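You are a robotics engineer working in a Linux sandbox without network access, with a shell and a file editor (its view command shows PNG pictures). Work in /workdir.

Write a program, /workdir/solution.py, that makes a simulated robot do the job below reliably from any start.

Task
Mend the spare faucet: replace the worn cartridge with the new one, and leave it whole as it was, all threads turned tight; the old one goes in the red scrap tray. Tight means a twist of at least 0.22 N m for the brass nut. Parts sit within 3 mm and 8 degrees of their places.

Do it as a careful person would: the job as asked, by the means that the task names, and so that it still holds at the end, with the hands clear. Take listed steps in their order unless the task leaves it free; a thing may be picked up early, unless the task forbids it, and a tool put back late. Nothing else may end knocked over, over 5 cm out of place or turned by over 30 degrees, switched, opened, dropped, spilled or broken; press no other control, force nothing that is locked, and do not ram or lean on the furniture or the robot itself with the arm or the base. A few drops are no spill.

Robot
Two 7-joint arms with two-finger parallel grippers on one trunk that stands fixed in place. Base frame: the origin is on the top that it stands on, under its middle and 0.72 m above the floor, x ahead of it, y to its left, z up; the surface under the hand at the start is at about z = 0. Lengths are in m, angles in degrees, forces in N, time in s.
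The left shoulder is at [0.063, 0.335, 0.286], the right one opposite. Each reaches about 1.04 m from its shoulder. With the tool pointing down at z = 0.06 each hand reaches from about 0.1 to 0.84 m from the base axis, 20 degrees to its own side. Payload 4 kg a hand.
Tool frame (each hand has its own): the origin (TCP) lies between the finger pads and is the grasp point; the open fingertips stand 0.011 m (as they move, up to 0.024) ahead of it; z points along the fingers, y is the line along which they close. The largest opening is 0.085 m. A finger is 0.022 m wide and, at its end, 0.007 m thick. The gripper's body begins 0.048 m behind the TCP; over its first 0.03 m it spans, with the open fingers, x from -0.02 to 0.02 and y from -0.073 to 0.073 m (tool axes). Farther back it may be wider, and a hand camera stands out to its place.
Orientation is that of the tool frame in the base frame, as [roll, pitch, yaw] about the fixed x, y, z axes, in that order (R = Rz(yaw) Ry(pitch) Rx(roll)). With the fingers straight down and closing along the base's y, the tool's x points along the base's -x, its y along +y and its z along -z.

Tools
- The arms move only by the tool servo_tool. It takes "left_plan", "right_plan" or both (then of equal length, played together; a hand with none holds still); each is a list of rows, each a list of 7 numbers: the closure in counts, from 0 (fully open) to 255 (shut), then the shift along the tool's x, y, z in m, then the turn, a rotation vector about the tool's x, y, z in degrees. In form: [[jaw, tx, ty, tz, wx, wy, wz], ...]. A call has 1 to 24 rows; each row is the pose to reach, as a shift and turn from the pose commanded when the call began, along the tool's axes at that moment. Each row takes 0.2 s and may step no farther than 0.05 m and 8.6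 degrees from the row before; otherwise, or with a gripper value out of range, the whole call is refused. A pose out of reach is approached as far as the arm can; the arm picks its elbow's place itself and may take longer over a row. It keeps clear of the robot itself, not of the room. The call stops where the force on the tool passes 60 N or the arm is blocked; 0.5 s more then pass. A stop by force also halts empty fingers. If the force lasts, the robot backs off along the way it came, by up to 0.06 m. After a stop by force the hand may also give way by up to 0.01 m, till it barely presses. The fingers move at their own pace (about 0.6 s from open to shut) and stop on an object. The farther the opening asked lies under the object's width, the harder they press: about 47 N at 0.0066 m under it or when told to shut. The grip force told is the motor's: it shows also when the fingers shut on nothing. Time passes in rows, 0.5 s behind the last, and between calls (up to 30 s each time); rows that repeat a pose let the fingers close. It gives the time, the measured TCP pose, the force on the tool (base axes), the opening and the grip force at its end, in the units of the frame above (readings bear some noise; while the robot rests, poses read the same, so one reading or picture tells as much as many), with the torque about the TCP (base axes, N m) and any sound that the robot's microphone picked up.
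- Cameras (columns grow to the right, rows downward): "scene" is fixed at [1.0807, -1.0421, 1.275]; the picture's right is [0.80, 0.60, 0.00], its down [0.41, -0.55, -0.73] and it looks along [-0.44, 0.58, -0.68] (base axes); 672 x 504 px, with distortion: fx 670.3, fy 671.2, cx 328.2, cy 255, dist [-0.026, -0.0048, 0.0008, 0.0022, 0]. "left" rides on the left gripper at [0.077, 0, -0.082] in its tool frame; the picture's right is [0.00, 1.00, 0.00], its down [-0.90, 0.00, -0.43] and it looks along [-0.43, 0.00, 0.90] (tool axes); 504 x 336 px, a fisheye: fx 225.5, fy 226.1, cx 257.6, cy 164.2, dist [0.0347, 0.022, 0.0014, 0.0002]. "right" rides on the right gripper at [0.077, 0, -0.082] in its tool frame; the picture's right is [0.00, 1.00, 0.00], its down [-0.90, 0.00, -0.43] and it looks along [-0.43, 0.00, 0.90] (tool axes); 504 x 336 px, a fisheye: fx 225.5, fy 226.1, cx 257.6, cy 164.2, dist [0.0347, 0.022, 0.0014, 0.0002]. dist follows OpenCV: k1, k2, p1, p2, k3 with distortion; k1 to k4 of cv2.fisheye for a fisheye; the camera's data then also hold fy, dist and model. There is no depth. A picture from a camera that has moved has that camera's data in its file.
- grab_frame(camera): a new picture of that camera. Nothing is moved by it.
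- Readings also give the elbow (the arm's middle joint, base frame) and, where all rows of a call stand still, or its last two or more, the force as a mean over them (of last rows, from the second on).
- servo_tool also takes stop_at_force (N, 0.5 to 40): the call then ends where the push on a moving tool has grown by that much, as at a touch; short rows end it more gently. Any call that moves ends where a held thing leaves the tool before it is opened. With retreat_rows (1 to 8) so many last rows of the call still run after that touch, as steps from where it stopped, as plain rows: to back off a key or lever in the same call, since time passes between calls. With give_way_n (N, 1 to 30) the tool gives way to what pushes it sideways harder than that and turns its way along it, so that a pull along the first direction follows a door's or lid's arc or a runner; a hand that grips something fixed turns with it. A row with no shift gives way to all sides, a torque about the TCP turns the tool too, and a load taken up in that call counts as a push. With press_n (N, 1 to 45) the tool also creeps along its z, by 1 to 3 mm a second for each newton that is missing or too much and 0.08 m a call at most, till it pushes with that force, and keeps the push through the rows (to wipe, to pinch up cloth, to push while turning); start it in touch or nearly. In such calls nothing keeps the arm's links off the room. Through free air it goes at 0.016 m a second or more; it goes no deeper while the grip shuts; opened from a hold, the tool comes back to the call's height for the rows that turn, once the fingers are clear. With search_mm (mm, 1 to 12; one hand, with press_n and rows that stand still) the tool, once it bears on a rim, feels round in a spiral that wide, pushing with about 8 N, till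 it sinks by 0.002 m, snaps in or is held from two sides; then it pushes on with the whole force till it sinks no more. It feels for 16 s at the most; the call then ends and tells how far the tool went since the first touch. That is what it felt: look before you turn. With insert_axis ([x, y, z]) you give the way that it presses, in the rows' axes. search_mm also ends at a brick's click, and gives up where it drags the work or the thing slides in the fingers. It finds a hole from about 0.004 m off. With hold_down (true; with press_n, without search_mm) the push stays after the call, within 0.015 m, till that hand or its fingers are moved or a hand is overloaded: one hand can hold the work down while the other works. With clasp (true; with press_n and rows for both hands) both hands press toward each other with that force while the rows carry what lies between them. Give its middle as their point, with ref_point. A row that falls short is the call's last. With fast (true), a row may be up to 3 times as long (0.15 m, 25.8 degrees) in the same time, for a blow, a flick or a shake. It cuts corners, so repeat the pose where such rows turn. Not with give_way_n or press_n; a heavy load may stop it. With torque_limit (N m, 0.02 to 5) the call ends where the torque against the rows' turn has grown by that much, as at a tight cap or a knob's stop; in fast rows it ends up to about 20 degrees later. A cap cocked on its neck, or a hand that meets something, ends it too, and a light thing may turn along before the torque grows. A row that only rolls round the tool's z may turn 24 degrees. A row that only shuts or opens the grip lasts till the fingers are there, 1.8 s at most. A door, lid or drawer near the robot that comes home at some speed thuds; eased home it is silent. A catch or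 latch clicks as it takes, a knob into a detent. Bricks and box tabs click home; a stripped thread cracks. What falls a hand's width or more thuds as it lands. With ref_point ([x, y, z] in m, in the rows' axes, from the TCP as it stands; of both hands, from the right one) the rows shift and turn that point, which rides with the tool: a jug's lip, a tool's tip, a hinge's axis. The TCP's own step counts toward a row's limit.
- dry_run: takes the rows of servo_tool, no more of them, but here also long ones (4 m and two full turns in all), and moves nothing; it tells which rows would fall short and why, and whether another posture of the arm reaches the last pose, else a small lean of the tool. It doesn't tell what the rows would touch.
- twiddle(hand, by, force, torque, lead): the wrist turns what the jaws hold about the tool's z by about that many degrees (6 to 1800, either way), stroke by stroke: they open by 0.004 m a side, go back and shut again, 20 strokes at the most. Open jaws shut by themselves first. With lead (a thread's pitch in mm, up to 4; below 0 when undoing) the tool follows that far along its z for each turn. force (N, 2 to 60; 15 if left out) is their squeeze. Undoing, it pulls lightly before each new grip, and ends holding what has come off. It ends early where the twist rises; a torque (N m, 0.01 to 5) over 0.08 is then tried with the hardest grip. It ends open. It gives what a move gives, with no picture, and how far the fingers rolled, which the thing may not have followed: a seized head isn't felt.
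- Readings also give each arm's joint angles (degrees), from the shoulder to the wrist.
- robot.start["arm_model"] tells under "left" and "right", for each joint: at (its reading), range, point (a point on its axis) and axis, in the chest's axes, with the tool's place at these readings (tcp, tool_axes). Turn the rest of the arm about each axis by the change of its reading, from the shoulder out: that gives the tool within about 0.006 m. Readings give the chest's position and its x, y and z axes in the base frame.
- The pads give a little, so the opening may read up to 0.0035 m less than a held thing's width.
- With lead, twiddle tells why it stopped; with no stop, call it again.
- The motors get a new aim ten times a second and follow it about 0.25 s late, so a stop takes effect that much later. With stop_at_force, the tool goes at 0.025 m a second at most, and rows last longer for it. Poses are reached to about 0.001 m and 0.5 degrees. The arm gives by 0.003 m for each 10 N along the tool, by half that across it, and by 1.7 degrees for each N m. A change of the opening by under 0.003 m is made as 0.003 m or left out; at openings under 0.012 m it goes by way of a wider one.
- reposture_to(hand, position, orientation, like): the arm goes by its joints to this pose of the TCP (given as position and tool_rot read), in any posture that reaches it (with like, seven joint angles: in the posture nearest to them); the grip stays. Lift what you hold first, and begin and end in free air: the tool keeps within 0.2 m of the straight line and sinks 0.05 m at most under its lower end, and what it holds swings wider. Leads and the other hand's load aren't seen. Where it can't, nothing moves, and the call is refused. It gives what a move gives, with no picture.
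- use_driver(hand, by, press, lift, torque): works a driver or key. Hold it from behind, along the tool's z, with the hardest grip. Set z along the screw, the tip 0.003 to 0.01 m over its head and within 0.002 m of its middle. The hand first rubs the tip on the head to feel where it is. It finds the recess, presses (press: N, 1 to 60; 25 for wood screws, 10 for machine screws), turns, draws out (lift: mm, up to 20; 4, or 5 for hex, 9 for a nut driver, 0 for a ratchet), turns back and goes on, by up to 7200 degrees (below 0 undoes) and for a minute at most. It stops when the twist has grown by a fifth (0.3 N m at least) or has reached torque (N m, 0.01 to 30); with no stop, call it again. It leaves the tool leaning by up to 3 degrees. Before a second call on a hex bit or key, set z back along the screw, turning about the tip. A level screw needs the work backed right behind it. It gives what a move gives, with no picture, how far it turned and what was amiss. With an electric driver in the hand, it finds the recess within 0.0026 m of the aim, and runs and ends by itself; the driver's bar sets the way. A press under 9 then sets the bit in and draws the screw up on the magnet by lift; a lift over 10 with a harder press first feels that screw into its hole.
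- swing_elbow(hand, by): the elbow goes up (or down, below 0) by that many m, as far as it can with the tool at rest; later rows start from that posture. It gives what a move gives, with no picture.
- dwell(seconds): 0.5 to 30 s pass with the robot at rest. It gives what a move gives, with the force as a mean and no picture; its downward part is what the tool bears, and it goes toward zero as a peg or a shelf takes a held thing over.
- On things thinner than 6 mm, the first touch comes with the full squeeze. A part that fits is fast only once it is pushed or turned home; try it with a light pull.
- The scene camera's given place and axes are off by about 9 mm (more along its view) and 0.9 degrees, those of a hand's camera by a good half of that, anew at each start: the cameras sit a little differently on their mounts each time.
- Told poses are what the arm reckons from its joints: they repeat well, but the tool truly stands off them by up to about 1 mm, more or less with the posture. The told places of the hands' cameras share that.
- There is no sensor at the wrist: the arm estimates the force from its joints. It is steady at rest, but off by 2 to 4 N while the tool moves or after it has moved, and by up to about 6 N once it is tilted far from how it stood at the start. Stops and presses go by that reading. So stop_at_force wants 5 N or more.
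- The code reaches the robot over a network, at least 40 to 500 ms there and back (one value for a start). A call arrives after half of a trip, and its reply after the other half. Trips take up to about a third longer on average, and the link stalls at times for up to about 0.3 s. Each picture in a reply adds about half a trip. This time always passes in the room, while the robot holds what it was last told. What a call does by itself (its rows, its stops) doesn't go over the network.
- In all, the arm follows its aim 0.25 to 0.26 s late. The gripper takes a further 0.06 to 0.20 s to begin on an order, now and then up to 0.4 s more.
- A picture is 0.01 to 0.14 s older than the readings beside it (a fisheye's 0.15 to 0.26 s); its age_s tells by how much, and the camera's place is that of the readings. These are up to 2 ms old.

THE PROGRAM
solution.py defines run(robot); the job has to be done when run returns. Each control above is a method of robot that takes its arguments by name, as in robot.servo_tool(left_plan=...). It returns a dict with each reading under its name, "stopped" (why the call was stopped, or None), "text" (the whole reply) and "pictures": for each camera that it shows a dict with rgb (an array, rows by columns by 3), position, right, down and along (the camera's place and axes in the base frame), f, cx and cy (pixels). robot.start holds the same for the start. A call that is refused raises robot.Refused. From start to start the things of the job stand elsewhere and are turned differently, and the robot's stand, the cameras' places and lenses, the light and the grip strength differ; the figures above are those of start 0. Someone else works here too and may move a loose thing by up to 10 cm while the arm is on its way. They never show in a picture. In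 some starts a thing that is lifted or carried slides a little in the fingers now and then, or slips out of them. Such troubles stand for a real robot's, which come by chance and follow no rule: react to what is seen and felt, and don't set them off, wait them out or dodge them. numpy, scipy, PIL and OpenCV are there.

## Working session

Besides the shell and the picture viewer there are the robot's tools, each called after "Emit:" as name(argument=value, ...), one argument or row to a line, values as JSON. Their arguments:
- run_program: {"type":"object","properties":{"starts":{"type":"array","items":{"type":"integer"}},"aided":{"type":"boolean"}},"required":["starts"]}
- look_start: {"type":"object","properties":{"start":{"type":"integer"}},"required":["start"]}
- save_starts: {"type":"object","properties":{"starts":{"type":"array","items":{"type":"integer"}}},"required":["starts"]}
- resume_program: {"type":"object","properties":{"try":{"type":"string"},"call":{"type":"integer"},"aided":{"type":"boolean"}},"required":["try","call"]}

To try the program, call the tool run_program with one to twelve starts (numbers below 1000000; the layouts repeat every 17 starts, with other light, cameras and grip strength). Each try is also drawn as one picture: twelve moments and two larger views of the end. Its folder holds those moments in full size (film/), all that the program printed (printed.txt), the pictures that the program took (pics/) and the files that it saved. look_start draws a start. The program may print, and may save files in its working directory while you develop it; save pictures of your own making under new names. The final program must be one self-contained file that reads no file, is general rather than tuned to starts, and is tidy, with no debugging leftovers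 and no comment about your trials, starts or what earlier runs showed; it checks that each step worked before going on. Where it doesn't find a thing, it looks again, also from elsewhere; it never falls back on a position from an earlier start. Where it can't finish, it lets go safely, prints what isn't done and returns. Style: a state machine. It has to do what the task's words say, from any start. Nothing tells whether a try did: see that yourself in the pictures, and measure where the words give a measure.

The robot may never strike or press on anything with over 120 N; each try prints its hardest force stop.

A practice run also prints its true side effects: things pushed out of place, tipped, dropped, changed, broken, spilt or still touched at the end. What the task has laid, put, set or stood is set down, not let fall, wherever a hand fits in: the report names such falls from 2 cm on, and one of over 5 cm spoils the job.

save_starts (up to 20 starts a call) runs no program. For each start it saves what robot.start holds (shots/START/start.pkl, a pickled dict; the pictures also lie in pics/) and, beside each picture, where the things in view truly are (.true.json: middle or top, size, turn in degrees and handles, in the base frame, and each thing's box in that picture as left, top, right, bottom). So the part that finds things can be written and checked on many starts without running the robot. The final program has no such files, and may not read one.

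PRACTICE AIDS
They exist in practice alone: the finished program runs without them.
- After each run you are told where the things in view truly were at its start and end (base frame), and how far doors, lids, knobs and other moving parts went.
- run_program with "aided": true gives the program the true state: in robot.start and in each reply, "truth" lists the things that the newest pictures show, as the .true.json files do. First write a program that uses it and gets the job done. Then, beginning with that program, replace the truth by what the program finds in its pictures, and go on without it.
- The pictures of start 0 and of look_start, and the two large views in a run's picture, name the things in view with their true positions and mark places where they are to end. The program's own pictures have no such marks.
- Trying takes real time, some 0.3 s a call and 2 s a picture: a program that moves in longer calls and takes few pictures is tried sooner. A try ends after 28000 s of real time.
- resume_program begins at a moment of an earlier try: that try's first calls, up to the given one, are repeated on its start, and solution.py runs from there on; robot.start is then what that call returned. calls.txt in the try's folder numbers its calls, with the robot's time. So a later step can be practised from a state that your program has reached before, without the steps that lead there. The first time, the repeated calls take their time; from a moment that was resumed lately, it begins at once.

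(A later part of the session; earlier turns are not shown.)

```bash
        return float(comfort * (1 - abs(grasp.lean) / 100))

''',
"""            return [self.room.things["red tray"] @ standing(0, 0, TRAY_FLOOR, yaw) for yaw in ALL_ROUND]
""","""            floor = raised(self.room.things["red tray"], TRAY_FLOOR)
            return [floor @ pose for attitude in ATTITUDES[part.name] for pose in attitude.poses[::len(attitude.poses) // 12]]
""",
("    def ease_at_goal","    def grasp_to_pull"),'''    def ease_at_goal(self, arm, part, grasp):
        if grasp not in part.guides or (part is NUT and grasp.lean):
            return 0.0
        return max(self.ease(arm, part, pose, grasp, NO_ARM) for pose in self.goals(part))

    def can_take(self, arm, part, pose):
        return any(self.ease(arm, part, pose, grasp, NO_ARM) for grasp in part.grasps + part.rescues)

''',
("    def grasp_to_fetch","    def stroke_azimuth"),'''    def grasp_to_fetch(self, arm, part, is_true):
        """A grasp that serves all the way to the part's goal, or else one to move it to a handier place."""
        pose = self.room.things[part.name]

        def score(grasp):
            ease = self.ease(arm, part, pose, grasp)
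            if not (ease and (grasp.is_from_top or part is WORN or takeovers(part, grasp))):
                return 0.0
            key_in_view = 1.2 if part is NEW and grasp.pose[0, 0] > 0.5 else 1.0
            return ease * (0.01 + is_true * self.ease_at_goal(arm, part, grasp)) * key_in_view

        choices = part.grasps + part.rescues + (part.guides if is_true and part is NEW else [])
        grasp = self.first_with_route(arm, [(score(g), g) for g in choices], lambda g: hover(part, pose, g))
        if grasp is None:
            raise Trouble(f"there is no grasp for the {part.name}")
        return grasp

    def goal_for(self, arm):
        """The best goal for the part in a hand, as it is held; None if it has to be taken anew."""
        part, grasp = arm.held.part, arm.held.grasp
        if not (arm.held.is_true and self.ease_at_goal(arm, part, grasp)):
            return None
        poses = self.goals(part)
        if part is NUT:
            start = self.stroke_azimuth(arm, 0, 5) + STROKE
            poses = [self.room.seat(NUT) @ standing(0, 0, 0, start - yaw_of(self.room.seat(NUT) @ grasp.pose))]
        scored = [(self.ease(arm, part, pose, grasp), pose) for pose in poses]
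        return self.first_with_route(arm, scored, lambda pose: hover(part, pose, grasp))

    def parking_places(self, arms, others):
        """Places on the bare table for these arms, each with a cost: near the faucet and far from the edge is best."""
        spots, edge = self.room.bare_spots[::3], self.room.edge_distances[::3]
        reach = np.array([np.linalg.norm((spots - arm.shoulder)[:, :2], axis=1) for arm in arms])
        balls = np.c_[spots + 0.012 * UP, np.full(len(spots), 0.028)][:, None]
        gaps = self.room.gaps(balls, others, (), 0.0).min(axis=1)
        costs = (np.linalg.norm(spots - place_of(self.room.things["faucet"]), axis=1) + 0.5 * np.abs(reach - 0.42).max(axis=0)
                 + 2 * np.maximum(0.16 - edge, 0) + 5 * np.maximum(0.055 - gaps, 0))
        kept = (gaps > 0.025) & np.all((reach > 0.25) & (reach < 0.68), axis=0)
        return sorted(zip(costs[kept], spots[kept]), key=lambda pair: pair[0])

    def parking_pose(self, arm, taker):
        """Where to set down the part in a hand, so that the taker can easily take it up for its goal."""
        part, grasp = arm.held.part, arm.held.grasp
        others = self.room.other_spheres(arm)
        guides = sorted((g for g in part.guides if g.is_from_top), key=lambda g: -self.ease_at_goal(taker, part, g))[:3]
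        yaw = yaw_of(arm.pose @ inverse(grasp.pose)) - heading(arm.place - arm.shoulder)
        places = self.parking_places((arm, taker), others)
        choices = sorted(product(places[:60] + places[60::len(places) // 60 + 1], range(-135, 181, 45)),
                         key=lambda choice: choice[0][0] + abs(choice[1]) / 1000)
        for least, ((_, place), turn) in product((0.7, 0.3), choices):
            pose = standing(*place, yaw + heading(place - arm.shoulder) + turn)
            spheres = moved_spheres(pose, np.array(part.spheres))
            bare = all(np.linalg.norm(self.room.bare_spots[:, :2] - s[:2], axis=1).min() < 0.03 for s in spheres)
            if (bare and self.room.gaps(spheres[None], others, (), 0.0).min() > 0.055 * least
                    and self.ease(arm, part, pose, grasp) > least * (1 - abs(grasp.lean) / 100)
                    and any(self.ease(taker, part, pose, g, NO_ARM) > least * (1 - abs(g.lean) / 100) for g in guides)
                    and self.room.route(arm, hover(part, pose, grasp))):
                return pose
        raise Trouble(f"there is no place to set the {part.name} down")

    def meeting(self, giver):
        """A pose of the part in a hand at which the other hand can take it from the top, and the grasp for that."""
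        part, given, taker = giver.held.part, giver.held.grasp, self.room.other(giver)
        middle = (giver.shoulder + taker.shoulder) * (0.5, 0.5, 0)
        scored = []
        for taken, _ in product(takeovers(part, given), range(4000)):
            pose = frame(middle + self.dice.uniform((0.2, -0.2, 0.14), (0.65, 0.2, 0.4)))
            pose[:3, :3] = Rotation.from_quat(self.dice.normal(size=4)).as_matrix()
            ways = [(arm, grasp, arm.posture(T)) for arm, grasp in ((giver, given), (taker, taken))
                    for T in (pose @ grasp.pose, backed_off(pose @ grasp.pose))]
            if any(joints is None for _, _, joints in ways):
                continue
            slack = min(np.minimum(arm.highest - joints, joints - arm.lowest).min() for arm, _, joints in ways)
            spheres = np.array([arm.spheres(joints, grasp.width, NO_LOAD) for arm, grasp, joints in ways])
            if self.room.gaps(spheres, NO_ARM).min() > 0.04 and sphere_gap(spheres[0], spheres[2]) > LEAST_CLEARANCE:
                scored.append((1 + min(slack, 20) / 100 - pose[2, 3] - abs(taken.lean) / 100, (pose, taken)))
        chosen = self.first_with_route(giver, scored, lambda choice: choice[0] @ given.pose)
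        if chosen is None:
            raise Trouble(f"the {part.name} cannot be handed over")
        return chosen

''',
"places = self.parking_places(arm, holder.spheres(holder.posture(hold)))","places = self.parking_places((arm,), holder.spheres(holder.posture(hold)))")
sub('00_',"from itertools import product","from functools import cache\nfrom itertools import product")
E
cat > dev/src/90_job.py <<'E'


# ---------------------------------------------------------------- the job

MOST_TROUBLES = 8
MOST_REGRIPS = 5
HOLD_FORCE = 38
TIGHT = 0.55        # N m; the reading is rough, so this is well over the 0.22 that counts as tight
THREAD = 0.0045     # the nut is this much higher when it is free
ADVANCE = 0.0015 * STROKE / 360
STROKE_OPENING = 0.052
OVER_FAUCET = 0.225
PECKS = [(0, 0, 0)] + [(*(0.0012 * direction(a))[:2], turn) for a, turn in
                       ((0, 3), (180, -3), (90, -3), (270, 3), (45, 6), (225, -6), (135, 0), (315, 0))]


class Job:
    """The state machine. Each state is a method that returns the next state; most go back to decide."""

    def __init__(self, robot):
        self.link = Link(robot)
        self.worker, self.holder = arms = [Arm(self.link, side) for side in ("left", "right")]
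        self.room = Room(arms)
        self.eyes = Eyes(self.link, self.room)
        self.planner = Planner(self.room)
        self.to_remove = [HANDLE, DOME, NUT, WORN]
        self.to_place = [WORN, NEW, NUT, DOME, HANDLE]
        self.unsure = set()     # things that have to be looked for
        self.tops = {}          # for each seat, the height at which its part was first felt
        self.hold = None        # while the board is held: the pose that the holder came from
        self.goal = None        # where the part in the hand is going
        self.regrips = 0
        self.troubles = 0

    def run(self):
        state = self.decide
        while state:
            try:
                state = state()
            except Trouble as trouble:
                print(f"{state.__name__}: {trouble}")
                self.troubles += 1
                state = self.recover if self.troubles < MOST_TROUBLES else self.give_up

    def decide(self):
        if not self.eyes.mounts:
            return self.survey
        if self.hold is not None and (self.unsure or self.strays or not self.to_remove):
            return self.release_board
        if self.unsure:
            return self.look_again
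        if self.carrier:
            is_due = not self.to_remove and self.carrier.held.part is self.to_place[0]
            return self.deliver if is_due else self.put_by
        if self.strays:
            return self.fetch
        if self.to_remove:
            return self.take_off if self.hold is not None else self.hold_board
        if self.to_place:
            return self.check_seat if self.to_place[0] in self.room.mounted else self.fetch
        return self.check_result

    @property
    def carrier(self):
        return next((arm for arm in self.room.arms if arm.held), None)

    @property
    def strays(self):
        """The parts that have fallen and do not stand on the bare table."""
        poses = {part: self.room.things.get(part.name, UPRIGHT) for part in (NUT, DOME, HANDLE)}
        return [part for part, pose in poses.items()
                if part not in self.room.mounted and (tilt_of(pose) > 5 or pose[2, 3] > 0.003)]

    # ---- getting ready

    def survey(self):
        self.eyes.survey()
        faucet = place_of(self.room.things["faucet"])
        far, near = sorted(self.room.arms, key=lambda arm: -flat_distance(arm.shoulder, faucet))
        ready = [arm for arm in (far, near) if self.eyes.calibrate(self.use(arm))]
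        if not ready:
            raise Trouble("the faucet cannot be measured")
        self.worker = max(reversed(ready), key=self.planner.fitness)
        self.holder = self.room.other(self.worker)
        if self.worker is far:
            self.unsure.add("faucet")
        return self.decide

    def look_again(self):
        name = min(self.unsure)
        last, middle = self.room.things[name], self.room.middle(name)
        places = [place for place in middle + SEARCH_ROUND
                  if np.linalg.norm(self.room.bare_spots - place, axis=1).min() < 0.15]
        if not (self.eyes.study(self.use(self.looker(name, middle)), name)
                or any(self.eyes.seek(self.use(self.looker(name, place)), name, place) for place in places)):
            self.room.put(name, last)
            raise Trouble(f"the {name} is not found")
        self.unsure.remove(name)
        return self.decide

    def hold_board(self):
        holder = self.holder
        self.use(self.worker)
        self.hover_over_faucet(self.upright_pose())
        chosen = self.planner.first_with_route(holder, self.planner.holds(holder), lambda poses: poses[1])
        if chosen is None:
            raise Trouble("the board cannot be held")
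        pose, entry = chosen
        holder.open_wide()
        self.room.travel(holder, entry)
        self.hold = entry
        self.expect(self.worker, "faucet", 0.004)
        holder.glide(raised(pose, 0.03))
        holder.glide(raised(pose, 0.008))
        if not holder.touch(pose[2, 3] - 0.012, 8) or abs(holder.height - pose[2, 3]) > 0.006:
            raise Trouble("the fingers did not land on the board")
        holder.hold_down(HOLD_FORCE)
        return self.decide

    def release_board(self):
        if self.holder.height < self.hold[2, 3] - 0.06:
            self.holder.lift(0.035, 0.005)
        self.holder.glide(self.hold)
        self.hold = None
        self.use(self.worker)
        return self.decide

    # ---- taking apart

    def take_off(self):
        part = self.to_remove[0]
        if self.holder.push < HOLD_FORCE / 2:
            raise Trouble("the board is no longer held down")
        top = self.feel_top(part)
        self.worker.rise(OVER_FAUCET)
        if top is None:
            self.room.mounted.remove(self.to_remove.pop(0))
            self.note_fall(part, self.worker.place)
            raise Trouble(f"the {part.name} is not on the faucet")
        proud = top - self.tops.setdefault(part.seat, top)
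        self.room.things[part.name][2, 3] = part.seat + proud
        return self.unscrew if part is NUT else self.pull_off

    def unscrew(self):
        worker, nut = self.worker, self.room.things["nut"]
        azimuth = self.planner.stroke_azimuth(worker, yaw_of(nut), 60)
        self.reach_round_nut(azimuth)
        free = 0
        for _ in range(16):
            self.grip_flats(azimuth)
            worker.unhindered(worker.roll(-STROKE, advance=-ADVANCE, torque_limit=1.2))
            self.note_nut(ADVANCE)
            height = worker.height
            worker.lift(0.004, 0.002)
            free = free + 1 if worker.height - height > 0.002 else 0
            worker.lift(-0.004, 0.002)
            worker.set_jaws(STROKE_OPENING)
            if free == 2:
                worker.rise(OVER_FAUCET)
                return self.pull_off
            worker.unhindered(worker.roll(STROKE))
        raise Trouble("the nut does not come free")

    def pull_off(self):
        worker, part = self.worker, self.to_remove[0]
        pose = self.room.things[part.name]
        grasp = self.planner.grasp_to_pull(worker, part)
        self.hover_over_faucet(hover(part, pose, grasp))
        self.grip(worker, pose, grasp)
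        height = worker.height
        for force in range(6, 14 if part is NUT else 46, 2):
            if worker.press(-force, rows=5)["stopped"] or worker.height > height + 0.012:
                break
        self.check_grip(worker, grasp)
        if worker.height < height + 0.012 and part is not NUT:
            worker.lift(0.03, 0.03)
        if worker.height < height + 0.012:
            raise Trouble(f"the {part.name} does not come off")
        self.room.mounted.remove(self.to_remove.pop(0))
        self.lift_clear(worker, Held(part, grasp, True))
        return self.decide

    # ---- moving parts

    def fetch(self):
        part = (self.strays or self.to_place)[0]
        arm = self.use(self.picker(part))
        if not self.eyes.study(arm, part.name):
            self.unsure.add(part.name)
            raise Trouble(f"the {part.name} is not where it was")
        pose = self.room.things[part.name]
        is_true = part is WORN or (tilt_of(pose) < 3 and (part is not NEW or self.eyes.saw_key))
        grasp = self.planner.grasp_to_fetch(arm, part, is_true)
        self.room.travel(arm, hover(part, pose, grasp))
        self.expect(arm, part.name, 0.004)
        self.grip(arm, pose, grasp)
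        self.lift_clear(arm, Held(part, grasp, is_true))
        return self.decide

    def put_by(self):
        return self.park if self.carrier.held.grasp.is_from_top else self.hand_over

    def park(self):
        arm = self.use(self.carrier)
        self.set_down(arm, self.planner.parking_pose(arm, self.finisher(arm.held.part)))
        return self.decide

    def hand_over(self):
        """Pass a part that was picked up lying to the other hand, which takes it from the top."""
        giver = self.use(self.carrier)
        taker, part, given = self.room.other(giver), giver.held.part, giver.held.grasp
        pose, taken = self.planner.meeting(giver)
        self.room.travel(giver, pose @ given.pose)
        entry = backed_off(giver.pose @ inverse(given.pose) @ taken.pose)
        taker.set_jaws(taken.width + SPARE_OPENING)
        self.room.travel(taker, entry)
        taker.settle(entry)
        self.check_grip(giver, given)
        try:
            taker.unhindered(taker.reach_out(BACK_OFF, stop_at_force=12))
            taker.set_jaws(0)
            self.check_grip(taker, taken)
            giver.held, taker.held = None, Held(part, taken, False)
        finally:
            leaver, grasp = (taker, taken) if giver.held else (giver, given)
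            leaver.set_jaws(grasp.width + SPARE_OPENING)
            leaver.reach_out(-BACK_OFF)
        self.check_grip(taker, taken)
        return self.decide

    def deliver(self):
        arm = self.use(self.carrier)
        part, grasp = arm.held.part, arm.held.grasp
        self.goal = self.planner.goal_for(arm) if arm is self.finisher(part) else None
        if self.goal is not None and part is WORN:
            return self.scrap
        if self.goal is not None:
            self.hover_over_faucet(hover(part, self.goal, grasp))
            self.check_grip(arm, grasp)
            if self.regrips > 2 or self.eyes.sits_well(arm):
                return self.screw_on if part is NUT else self.push_in
        self.regrips += 1
        if self.regrips > MOST_REGRIPS:
            self.regrips = 0
            arm.held.is_true = False
            raise Trouble(f"no grasp brings the {part.name} to its place")
        return self.put_by

    def scrap(self):
        arm = self.carrier
        self.room.travel(arm, raised(hover(WORN, self.goal, arm.held.grasp), 0.03))
        self.expect(arm, "red tray", 0.015)
        self.set_down(arm, self.goal)
        self.to_place.remove(WORN)
        self.regrips = 0
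        self.unsure.add("faucet")
        return self.decide

    # ---- putting together

    def push_in(self):
        worker = self.worker
        part, grasp = worker.held.part, worker.held.grasp
        for x, y, turn in PECKS:
            pose = self.goal @ standing(x, y, 0, turn)
            home = (pose @ grasp.pose)[2, 3]
            worker.settle(raised(pose @ grasp.pose, part.lift - 0.008))
            self.link.sounds = ""
            worker.touch(home - 0.004, 8)
            for force in (15, 22, 28):
                self.check_grip(worker, grasp)
                if "snap" not in self.link.sounds:
                    worker.press(force)
            is_in = "snap" in self.link.sounds or worker.height < home + 0.008
            worker.ease_off()
            self.check_grip(worker, grasp)
            if is_in:
                self.leave_on_faucet()
                return self.decide
            worker.rise(home + part.lift)
            if not self.eyes.sits_well(worker):
                break
        worker.held.is_true = False
        self.unsure.add("faucet")
        raise Trouble(f"the {part.name} does not go in")

    def screw_on(self):
        worker, grasp = self.worker, self.worker.held.grasp
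        start = self.goal @ grasp.pose
        for x, y, _ in PECKS:
            worker.settle(raised(nudged(start, (x, y, 0, 0, 0, 0)), NUT.lift - 0.008))
            worker.touch(start[2, 3], 7)
            self.check_grip(worker, grasp)
            if worker.height < start[2, 3] + 0.015:
                break
            worker.rise(start[2, 3] + NUT.lift)
        else:
            worker.held.is_true = False
            self.unsure.add("faucet")
            raise Trouble("the nut does not go on")
        worker.roll(STROKE, advance=ADVANCE, torque_limit=TIGHT, press_n=6)
        self.goal = standing(*self.goal[:2, 3], NUT.seat + THREAD, yaw_of(worker.pose @ inverse(grasp.pose)))
        worker.ease_off()
        self.leave_on_faucet()
        return self.tighten

    def tighten(self):
        worker = self.worker
        azimuth = self.planner.stroke_azimuth(worker, yaw_of(self.room.things["nut"]), 60) + STROKE
        self.reach_round_nut(azimuth)
        for _ in range(15):
            self.grip_flats(azimuth)
            is_tight = (worker.roll(STROKE, advance=ADVANCE, torque_limit=TIGHT)["stopped"]
                        and worker.roll(20, 2, torque_limit=TIGHT)["stopped"])
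            self.check_grip(worker, NUT_FLATS)
            self.note_nut(-ADVANCE)
            worker.set_jaws(STROKE_OPENING)
            if is_tight:
                worker.rise(OVER_FAUCET)
                self.room.things["nut"][2, 3] = NUT.seat
                return self.check_seat
            worker.unhindered(worker.roll(wrap(yaw_of(worker.pose) - azimuth)))
        self.to_remove.append(NUT)
        raise Trouble("the nut does not take the thread")

    def check_seat(self):
        """Feel whether the part just fitted is as low as it was, and press it home where it is not."""
        worker, part = self.worker, self.to_place[0]
        if part is NUT and self.room.things["nut"][2, 3] > NUT.seat:
            return self.tighten
        top = self.feel_top(part)
        for force in () if part is NUT or top is None else (30, 38, 45):
            if top > self.tops[part.seat] + 0.0006:
                worker.press(force)
                worker.lift(0.004 + force * GIVE)
                worker.touch(worker.height - 0.01)
                top = worker.height
        worker.rise(OVER_FAUCET)
        if top is None or abs(top - self.tops[part.seat]) > 0.0012:
            self.to_remove.append(part)
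            raise Trouble(f"the {part.name} is not on its seat")
        self.to_place.pop(0)
        self.regrips = 0
        return self.decide

    # ---- ending

    def check_result(self):
        for name in ("red tray", WORN.name):
            if not self.eyes.study(self.use(self.looker(name, self.room.middle(name))), name):
                self.unsure.add(name)
                raise Trouble(f"the {name} is not where it was")
        if not lies_within(self.room.things["red tray"], SHELVES["red tray"], self.room.middle(WORN.name)):
            self.to_place.append(WORN)
            raise Trouble("the worn cartridge is not in the red tray")
        return self.finish

    def finish(self):
        for arm in self.room.arms:
            self.withdraw(arm)
        print("The faucet is mended.")

    def recover(self):
        """Get the hands out of touch, and find out whether a part has left them."""
        self.link.call("dwell", seconds=1.0)
        if self.carrier:
            self.check_load(self.carrier)
        for arm in self.room.arms:
            if arm.height < OVER_FAUCET - 0.005 and not (arm is self.holder and self.hold is not None):
                arm.ease_off()
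                if not arm.held:
                    arm.set_jaws(min(max(arm.width + SPARE_OPENING, arm.opening), WIDEST))
                arm.rise(min(arm.height + 0.07, OVER_FAUCET))
        return self.decide if self.hold is None else self.release_board

    def give_up(self):
        """Put down what is held, take the hands away, and tell what is left to do."""
        steps = [self.recover, lambda: self.hold is None or self.release_board(),
                 lambda: self.carrier and self.put_by()(), lambda: self.carrier and self.park()]
        for step in steps + [lambda arm=arm: self.withdraw(arm) for arm in self.room.arms]:
            try:
                step()
            except Trouble as trouble:
                print(trouble)
        undone = [f"take off the {part.name}" for part in self.to_remove]
        undone += ["scrap the worn cartridge" if part is WORN else f"fit the {part.name}" for part in self.to_place]
        print("Not done:", ", ".join(undone) or "the last check")

    # ---- which arm does what

    def withdraw(self, arm):
        if not arm.held:
            arm.open_wide()
        if np.linalg.norm(arm.place - place_of(rest_pose(arm))) > 0.01:
            self.room.travel(arm, rest_pose(arm))

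    def use(self, arm):
        """Get the other arm out of this one's way, unless it holds the board."""
        if self.hold is None:
            self.withdraw(self.room.other(arm))
        if not arm.held:
            arm.open_wide()
        return arm

    def first_able(self, is_able):
        """The worker, unless only the other arm can do something."""
        arms = [arm for arm in (self.worker, self.holder) if arm.side in self.eyes.mounts]
        return next(filter(is_able, arms), self.worker)

    def looker(self, name, place):
        return self.first_able(lambda arm: name == "faucet" or flat_distance(arm.shoulder, place) < 0.72)

    def finisher(self, part):
        """The arm that brings a part to its goal."""
        return self.first_able(lambda arm: part is not WORN or any(
            self.planner.can_take(arm, part, pose) for pose in self.planner.goals(part)))

    def picker(self, part):
        pose, finisher = self.room.things[part.name], self.finisher(part)
        if self.planner.can_take(finisher, part, pose):
            return finisher
        return self.first_able(lambda arm: self.planner.can_take(arm, part, pose))

    # ---- steps that several states share

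    def expect(self, arm, name, tolerance):
        if arm.side in self.eyes.mounts and not self.eyes.confirm(arm, name, tolerance):
            self.unsure.add(name)
            raise Trouble(f"the {name} is not in its place")

    def upright_pose(self):
        """The worker's pose straight over the faucet."""
        azimuth = self.planner.stroke_azimuth(self.worker, 0, 30) + STROKE / 2
        return pointing_down(place_of(self.room.things["faucet"]) + OVER_FAUCET * UP, azimuth)

    def hover_over_faucet(self, pose):
        self.room.travel(self.use(self.worker), pose)
        self.expect(self.worker, "faucet", 0.003)

    def feel_top(self, part):
        """The tool's height with the fingertips on top of a part on the faucet; None if it is not felt."""
        worker, (top, opening) = self.worker, part.top
        self.hover_over_faucet(self.upright_pose())
        worker.set_jaws(opening)
        worker.settle(self.upright_pose())
        return worker.height if worker.touch(part.seat + top + fingertip_reach(opening) - 0.005) else None

    def reach_round_nut(self, azimuth):
        pose = pointing_down(place_of(self.room.things["nut"] @ NUT_FLATS.pose), azimuth)
        self.hover_over_faucet(raised(pose, OVER_FAUCET - pose[2, 3]))
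        self.worker.set_jaws(STROKE_OPENING)
        self.descend(self.worker, pose)

    def grip_flats(self, azimuth):
        """Grip the nut across the two flats nearest to an azimuth."""
        worker, nut = self.worker, self.room.things["nut"]
        for turn in (0, 30, 15, -15):
            worker.settle(pointing_down(place_of(nut @ NUT_FLATS.pose), azimuth + wrap(yaw_of(nut) + turn - azimuth, 60)))
            worker.set_jaws(0)
            if worker.width < NUT_FLATS.width + 0.0025:
                break
            worker.set_jaws(STROKE_OPENING)
        self.check_grip(worker, NUT_FLATS)

    def note_nut(self, rise):
        """After a stroke: the nut has turned with the hand and followed its thread."""
        x, y, z = place_of(self.room.things["nut"])
        height = np.clip(z + rise, NUT.seat + ADVANCE, NUT.seat + THREAD)
        self.room.things["nut"] = standing(x, y, height, yaw_of(self.worker.pose))

    @staticmethod
    def descend(arm, pose):
        """Bring the open jaws down round a part."""
        arm.settle(raised(pose, min(arm.height - pose[2, 3], 0.04)))
        if not arm.touch(pose[2, 3], 10):
            arm.settle(pose)
        elif arm.height > pose[2, 3] + 0.004:
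            raise Trouble("the fingers met something on their way down")
        else:
            arm.lift(0.002)

    def grip(self, arm, pose, grasp):
        arm.set_jaws(grasp.width + SPARE_OPENING)
        self.descend(arm, pose @ grasp.pose)
        arm.set_jaws(0)
        self.check_grip(arm, grasp)

    @staticmethod
    def check_grip(arm, grasp):
        if abs(arm.width - grasp.width) > 0.003:
            raise Trouble(f"the jaws are {arm.width * 1000:.1f} mm apart, not {grasp.width * 1000:.1f} mm")

    def check_load(self, arm):
        """Note a part that has shifted in the jaws or left them; it may have fallen back onto the faucet."""
        part, grasp = arm.held.part, arm.held.grasp
        arm.set_jaws(0)
        if abs(arm.width - grasp.width) <= 0.003:
            return
        is_over_faucet = flat_distance(arm.place, self.room.middle("faucet")) < 0.04
        if arm.width > 0.004 and not (is_over_faucet and arm.height < 0.2):
            arm.held = Held(part, replace(grasp, width=arm.width), False)
            return
        arm.held, arm.opening = None, min(grasp.width + SPARE_OPENING, WIDEST)
        if is_over_faucet:
            self.room.things[part.name] = standing(*self.room.seat(part)[:3, 3], yaw_of(arm.pose @ inverse(grasp.pose)))
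            self.room.mounted.append(part)
            self.to_remove.insert(0, part)
        else:
            self.note_fall(part, arm.place)

    def note_fall(self, part, place):
        self.room.things[part.name] = standing(*place[:2])
        self.unsure.add(part.name)

    def lift_clear(self, arm, held):
        arm.held = held
        arm.rise(hover(held.part, self.room.things.pop(held.part.name), held.grasp)[2, 3])
        self.check_grip(arm, held.grasp)

    def let_go(self, arm, pose):
        """Open the jaws, leaving the part at a pose, and rise."""
        part, grasp = arm.held.part, arm.held.grasp
        arm.set_jaws(grasp.width + SPARE_OPENING)
        arm.held = None
        self.room.put(part.name, pose)
        arm.rise(hover(part, pose, grasp)[2, 3])

    def leave_on_faucet(self):
        self.room.mounted.append(self.worker.held.part)
        self.let_go(self.worker, self.goal)

    def set_down(self, arm, pose):
        part, grasp = arm.held.part, arm.held.grasp
        tool = pose @ grasp.pose
        self.room.travel(arm, hover(part, pose, grasp))
        arm.glide(raised(tool, 0.025 if arm.held.is_true else 0.045))
        if not arm.touch(tool[2, 3] - 0.012, 6):
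            raise Trouble(f"nothing is felt under the {part.name}")
        self.check_grip(arm, grasp)
        self.let_go(arm, pose)
        arm.open_wide()
        self.expect(arm, part.name, 0.008)


def run(robot):
    Job(robot).run()
E
python3 - <<'E'
import sys; sys.path.insert(0,'/workdir/dev')
from ed import sub
sub('50_',"    def lift(self, height",'''    def open_wide(self):
        if self.opening < WIDEST:
            self.set_jaws(WIDEST)

    def lift(self, height''')
sub('20_',("# Surfaces above the table","def cartridge("),'''# Surfaces above the table that a part can lie on: middle, half sizes, height.
SHELVES = {"faucet": ((0, -0.04), (0.08, 0.1), BOARD_TOP), "red tray": ((0, 0), (0.075, 0.06), TRAY_FLOOR),
           "white tray": ((0, 0), (0.05, 0.05), TRAY_FLOOR)}


def lies_within(pose, shelf, places):
    return np.all(np.abs(apply(inverse(pose), places)[..., :2] - shelf[0]) < shelf[1], axis=-1)


''')
sub('60_',("        for name, middle, half, height in SHELVES","        return heights"),'''        for name, shelf in SHELVES.items():
            heights[lies_within(self.things[name], shelf, places)] = shelf[2]
''')
E
cat > /tmp/t.py <<'E'
import sys,time; sys.path.insert(0,'/workdir/dev')
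from hunt import *
for p in PARTS.values():
    print(p.name,len(p.rescues),'with takeover',sum(bool(takeovers(p,g)) for g in p.rescues))
    print('   ',[(g.lean,round(max(room_between(g,o) for o in p.grasps)*1000), takeovers(p,g)[0].lean if takeovers(p,g) else None) for g in p.rescues[:18]])
for run,name,o,n,t in cases():
    room=room_of(n[0]); vs=[view(r) for r in n]; c=np.r_[t['centre'][:2],0]+(0.007,-0.01,0); t0=time.time()
    E=Eyes(None,room); gs=E.guesses(name,vs,c,0.0); sc=[E.refined(name,vs,g) for g in gs]
    ok=E.locate(name,vs,c,0.0); P=room.things[name]; e,tl=err(name,P,t); part=PARTS[name]
    pl=Planner(room); out=[]
    for a in room.arms:
        put(room.other(a),rest_pose(room.other(a))); put(a,rest_pose(a))
        try: g=pl.grasp_to_fetch(a,part,tl<3); out.append('%s lean %d top %d'%(a.side[0],g.lean,g.is_from_top))
        except Trouble as x: out.append(a.side[0]+' none')
    print(run,'%-6s'%name[:6],'%3d'%t['tilt'],ok,' '.join('%.2f@%d'%(s,tilt_of(T)) for s,T in sc),'=>',fmt(e),'%3.0f'%tl,out,'%.1fs'%(time.time()-t0))
E
python3 /tmp/t.py
```

```text
handle 70 with takeover 70
    [(0, 28, 0), (0, 28, 0), (10, 24, 0), (10, 29, 0), (-10, 29, 0), (-10, 24, 0), (20, 23, 0), (20, 30, 0), (-20, 30, 0), (-20, 22, 0), (0, 28, 0), (0, 28, 0), (10, 24, 0), (10, 29, 0), (-10, 29, 0), (-10, 24, 0), (20, 23, 0), (20, 30, 0)]
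dome 76 with takeover 67
    [(0, 1, None), (0, 1, None), (10, 8, 0), (10, -2, None), (-10, -2, None), (-10, 8, 0), (20, 10, 0), (20, -7, None), (-20, -7, None), (-20, 10, 0), (-32, -10, None), (-32, 12, 0), (32, 12, 0), (32, -10, None), (-45, -10, None), (-45, 14, 0), (0, 16, 0), (0, 16, 0)]
nut 76 with takeover 35
    [(0, 4, None), (0, 4, None), (10, 6, None), (10, 2, None), (-10, 2, None), (-10, 6, None), (20, 8, 10), (20, -3, None), (-20, -3, None), (-20, 8, 10), (-32, -13, None), (-32, 10, 0), (32, 10, 0), (32, -13, None), (-45, -18, None), (-45, 10, 0), (0, 10, 0), (0, 2, None)]
worn cartridge 16 with takeover 15
    [(0, 25, 0), (0, 25, 0), (10, 27, 0), (10, 21, 0), (-10, 21, 0), (-10, 27, 0), (20, 27, 0), (20, 18, 0), (-20, 18, 0), (-20, 27, 0), (-32, 14, 10), (-32, 27, 0), (32, 27, 0), (32, 14, -32), (-45, 6, None), (-45, 27, 0)]
new cartridge 16 with takeover 15
    [(0, 25, 0), (0, 25, 0), (10, 27, 0), (10, 21, 0), (-10, 21, 0), (-10, 27, 0), (20, 27, 0), (20, 18, 0), (-20, 18, 0), (-20, 27, 0), (-32, 14, 10), (-32, 27, 0), (32, 27, 0), (32, 14, -32), (-45, 6, None), (-45, 27, 0)]
136 handle   7 True 0.14@0 0.70@7 0.44@175 0.33@90 0.35@90 =>   1.1  -1.4   0.2   8 ['l lean -20 top 1', 'r lean 0 top 1'] 3.5s
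136 dome     0 True 0.79@0 0.78@0 0.49@175 0.30@90 =>   2.1  -1.0   0.0   0 ['l lean 0 top 1', 'r lean 0 top 1'] 1.6s
137 handle 176 True 0.14@0 0.71@175 0.31@0 0.37@90 0.36@90 =>  -0.8   0.8  -1.3 176 ['l lean -20 top 0', 'r lean 0 top 0'] 3.3s
137 dome   176 True 0.38@0 0.67@180 0.36@90 0.39@0 =>  -0.1  -0.2  -2.9 180 ['l none', 'r lean 0 top 0'] 1.3s
138 handle   0 True 0.12@0 0.77@0 0.42@175 0.29@99 0.28@90 =>  -0.7   0.3   0.5   0 ['l lean 0 top 1', 'r lean 0 top 1'] 3.8s
138 dome     0 True 0.75@0 0.75@0 0.42@177 0.29@84 =>  -0.8   1.3   0.0   0 ['l lean 20 top 1', 'r lean 10 top 1'] 1.3s
138 nut     97 True 0.17@13 0.52@96 0.27@180 0.22@0 =>  -0.8   0.3   0.8  96 ['l none', 'r none'] 2.3s
138 worn c  90 True 0.10@0 0.66@90 0.19@0 =>   0.7   1.8  -1.0  90 ['l lean 0 top 0', 'r lean 0 top 0'] 2.1s
138 new ca  90 True 0.06@0 0.64@90 0.06@0 =>  -1.3   1.8   1.6  90 ['l lean 0 top 0', 'r lean 0 top 0'] 2.1s
140 dome   180 True 0.45@0 0.72@180 0.44@0 0.33@90 =>  -0.2  -1.2  -0.9 180 ['l none', 'r none'] 1.4s
142 handle  90 True 0.15@0 0.57@90 0.39@175 0.37@0 0.34@90 =>   0.5  -0.8  -0.7  90 ['l lean 0 top 0', 'r lean 10 top 0'] 3.4s
142 dome     0 True 0.76@0 0.76@0 0.48@179 0.28@90 =>   0.4  -0.2   0.0   0 ['l lean 10 top 1', 'r lean 0 top 1'] 1.5s
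142 nut      0 True 0.55@0 0.75@0 0.66@180 0.17@97 =>   0.3   0.3   0.0   0 ['l lean -32 top 1', 'r lean 0 top 1'] 2.5s
142 worn c  90 True 0.14@0 0.68@90 0.17@0 =>   1.6   2.0   3.3  90 ['l none', 'r lean 0 top 0'] 2.1s
142 new ca  90 True 0.05@0 0.74@90 0.15@0 =>   2.9  -1.1   3.0  90 ['l lean 0 top 0', 'r lean 0 top 0'] 2.2s
```

```bash
cd /workdir && ls dev dev/src && wc -l dev/src/*.py && cat dev/build.sh && cat dev/debug.py
```

```text
dev:
base.py
build.sh
debug.py
ed.py
exp_collect.py
exp_drop.py
exp_j7.py
exp_job.py
exp_repo.py
exp_side.py
fitdev.py
hunt.py
kin.py
lay.py
layouts.pkl
lg.sh
mont.py
recs.py
src
src_v1
src_v2
tools.py
vw.py

dev/src:
00_head.py
10_geometry.py
15_solids.py
18_hand.py
20_things.py
30_view.py
35_search.py
40_fit.py
50_arm.py
60_room.py
70_eyes.py
80_plan.py
90_job.py
   21 dev/src/00_head.py
   70 dev/src/10_geometry.py
   59 dev/src/15_solids.py
   55 dev/src/18_hand.py
  187 dev/src/20_things.py
  106 dev/src/30_view.py
   99 dev/src/35_search.py
  147 dev/src/40_fit.py
  246 dev/src/50_arm.py
  124 dev/src/60_room.py
  213 dev/src/70_eyes.py
  234 dev/src/80_plan.py
  546 dev/src/90_job.py
 2107 total
#!/bin/bash
# usage: dev/build.sh [extra files]   -> solution.py
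cd /workdir; cat dev/src/*.py "$@" > solution.py; python3 -m py_compile solution.py


# ---- development wrapper (not part of the final program)
import pickle, time, sys, traceback
TRUE={'faucet':('spare faucet body',(0,0.04)),'handle':('chrome handle',(0,0.0355)),'dome':('chrome dome',(0,0)),'nut':('brass nut',(0,0)),
      'new cartridge':('new cartridge',(-0.001,0)),'worn cartridge':('worn cartridge',(-0.001,0)),'leaflet':('faucet leaflet',(0,0)),'red tray':('red scrap tray',(0,0))}
D=dict(truth={},fresh=[],recs=[],log=[],job=None,state='')
def _true(name):
    k,off=TRUE[name]; t=D['truth'].get(k)
    return None if t is None else standing(*t['centre'][:2],t['foot_top_z'][0],t['yaw'])@frame((*off,0))
def _err(name,pose):
    T=_true(name)
    if T is None or pose is None: return ''
    d=inverse(T)@pose; return 'err[%.1f %.1f %.1f|%.1f]'%(*(d[:3,3]*1000),yaw_of(d))+(' TILT%d'%D['truth'][TRUE[name][0]]['tilt'] if D['truth'][TRUE[name][0]].get('tilt',0)>4 else '')
def L(*a): D['log'].append('%6.1f '%D['job'].link.reading['time_s']+' '.join(str(x) for x in a))
def _wrap(cls,name):
    def deco(f):
        old=getattr(cls,name)
        def g(self,*a,**k): return f(old,self,*a,**k)
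        g.__name__=name; setattr(cls,name,g); return f
    return deco
@_wrap(Link,'call')
def _(old,s,tool,**a):
    try: r=old(s,tool,**a)
    except Refusal as e: L('  REFUSED',np.round(a.get('position',0),3),np.round(a.get('orientation',0)),np.round(a.get('like',0)),'from',np.round(s.reading.get(a.get('hand','left')+'_joint angles')),str(e)[:300]); raise
    tr={t['name']:t for t in r.get('truth') or []}; D['truth'].update(tr); D['n']=D.get('n',0)+1
    if tr: D['fresh']=list(tr)
    side=a.get('hand') or ('left' if 'left_plan' in a else 'right' if 'right_plan' in a else None)
    if side:
        opt={k:v for k,v in a.items() if k in('stop_at_force','press_n','torque_limit','search_mm')}
        L('     #%d'%D['n'],tool[:5],side[0],opt or '',np.round(r[side+'_position'],4).tolist(),'az %.1f'%r[side+'_tool_rot'][2],'F',np.round(r[side+'_wrist_force']).tolist(),'Mz',r[side+'_moment'][2],'w',r[side+'_grip_width'],r.get('heard') or '',(r['stopped'] or '').replace('stopped ','STOP ')[:100])
    return r
@_wrap(Eyes,'grab')
def _(old,s,camera,subjects=()):
    r=old(s,camera,subjects); j=D['job']
    D['recs'].append(dict(tag=D['state'],subjects=subjects,camera=camera,picture=r[1],covers=[c.astype(np.float32) for c in r[2]],cast=s.casts.get(camera),mount=s.mounts.get(camera,np.eye(4)),things=dict(s.room.things),n=D.get('n'),
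        held=[(a.side,a.held.part.name,a.held.grasp.pose) for a in s.room.arms if a.held],reading={k:v for k,v in s.link.reading.items() if k not in('pictures','truth','text','arm_model')},truth=dict(D['truth']),fresh=list(D['fresh'])))
    return r
_agreement=agreement; AG=[]
def agreement(*a):
    r=_agreement(*a); AG.append(r); return r
def _ag(): s=' '.join('%.2f'%a for a in AG[-8:]); AG.clear(); return 'ag '+s
@_wrap(Eyes,'calibrate')
def _(old,s,arm):
    try: old(s,arm)
    finally: L('  calibrate',arm.side,_err('faucet',s.room.things['faucet']),_ag())
@_wrap(Eyes,'locate')
def _(old,s,name,views,*a):
    AG.clear(); r=old(s,name,views,*a); L('  locate',name,len(views),_err(name,r) if r is not None else 'NONE',_ag(),'rec',len(D['recs'])); return r
@_wrap(Eyes,'confirm')
def _(old,s,arm,name,tol):
    AG.clear(); r=old(s,arm,name,tol); L('  confirm',name,r,_err(name,s.room.things[name]),_ag(),'rec',len(D['recs'])-1); return r
@_wrap(Eyes,'sits_well')
def _(old,s,arm):
    AG.clear(); r=old(s,arm); h=arm.held; L('  sits_well',h.part.name,r,_err(h.part.name,arm.pose@inverse(h.grasp.pose)),_ag(),'lean',h.grasp.lean,'az %.0f'%yaw_of(h.grasp.pose),'rec',len(D['recs'])-1); return r
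@_wrap(Job,'feel_top')
def _(old,s,part):
    r=old(s,part); L('  top',part.name,'%.4f'%r,'was %.4f'%s.tops.get(part.seat,0)); return r
for _n in [n for n in ('survey choose_worker look_again hold_board release_board take_off unscrew pull_off park fetch deliver scrap push_in screw_on tighten check_seat finish recover give_up check_result set_upright hand_over').split() if hasattr(Job,n)]:
    @_wrap(Job,_n)
    def _(old,s,_n=_n):
        D['state']=_n; D['states'].append((D['n'],s.link.reading['time_s'],_n,_dump(s))); L(_n.upper(),'n',D['n'],'cpu %.0f'%time.process_time())
        try: return old(s)
        except Trouble as t: L('  TROUBLE',t); raise
import io,os
def _ids():
    o={'part '+n:p for n,p in PARTS.items()}
    for n,p in PARTS.items():
        for a in('grasps','guides'): o.update({'%s %s %d'%(n,a,i):g for i,g in enumerate(getattr(p,a))})
    return o
IDS=_ids(); REV={id(v):k for k,v in IDS.items()}
def _dump(job):
    f=io.BytesIO(); p=pickle.Pickler(f)
    p.persistent_id=lambda o: 'link' if o is job.link else 'class '+o.__name__ if o in CLS_ID.get(id(o),()) else REV.get(id(o))
    p.dump((job,D['truth'])); return f.getvalue()
CLS_ID={id(c):(c,) for c in list(globals().values()) if isinstance(c,type) and c.__module__==Job.__module__}
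def _load(data,link):
    u=pickle.Unpickler(io.BytesIO(data)); u.persistent_load=lambda k: link if k=='link' else globals()[k[6:]] if k.startswith('class ') else IDS[k]
    return u.load()
def start(robot):
    D.update(truth={},fresh=[],recs=[],log=[],n=0,states=[]); t=robot.start['time_s']
    if t==0: job=Job(robot); first=None
    else:
        run_name=open('/workdir/dev/resume.txt').read().strip(); link=Link(robot)
        link.reading={**pickle.load(open('/workdir/shots/0/start.pkl','rb')),**robot.start}
        n,_,name,data=[x for x in pickle.load(open('/workdir/runs/%s/states.pkl'%run_name,'rb')) if abs(x[1]-t)<0.06][0]
        job,D['truth']=_load(data,link); D['n']=n; first=name
    D['job']=job; return job,first
def run(robot):
    job,first=start(robot)
    try:
        if 'experiment' in globals(): experiment(job)
        elif first: _s=Job.survey; Job.survey=getattr(Job,first); job.run()
        else: job.run()
    except Exception: print(traceback.format_exc()[-700:])
    finally:
        print('t %.0f calls %d cpu %.0f worker %s troubles %d'%(job.link.reading['time_s'],D['n'],time.process_time(),job.worker.side,job.troubles))
        pickle.dump(D['recs'],open('recs.pkl','wb')); pickle.dump(D['states'],open('states.pkl','wb')); open('log.txt','w').write('\n'.join(D['log'])+'\n')
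```

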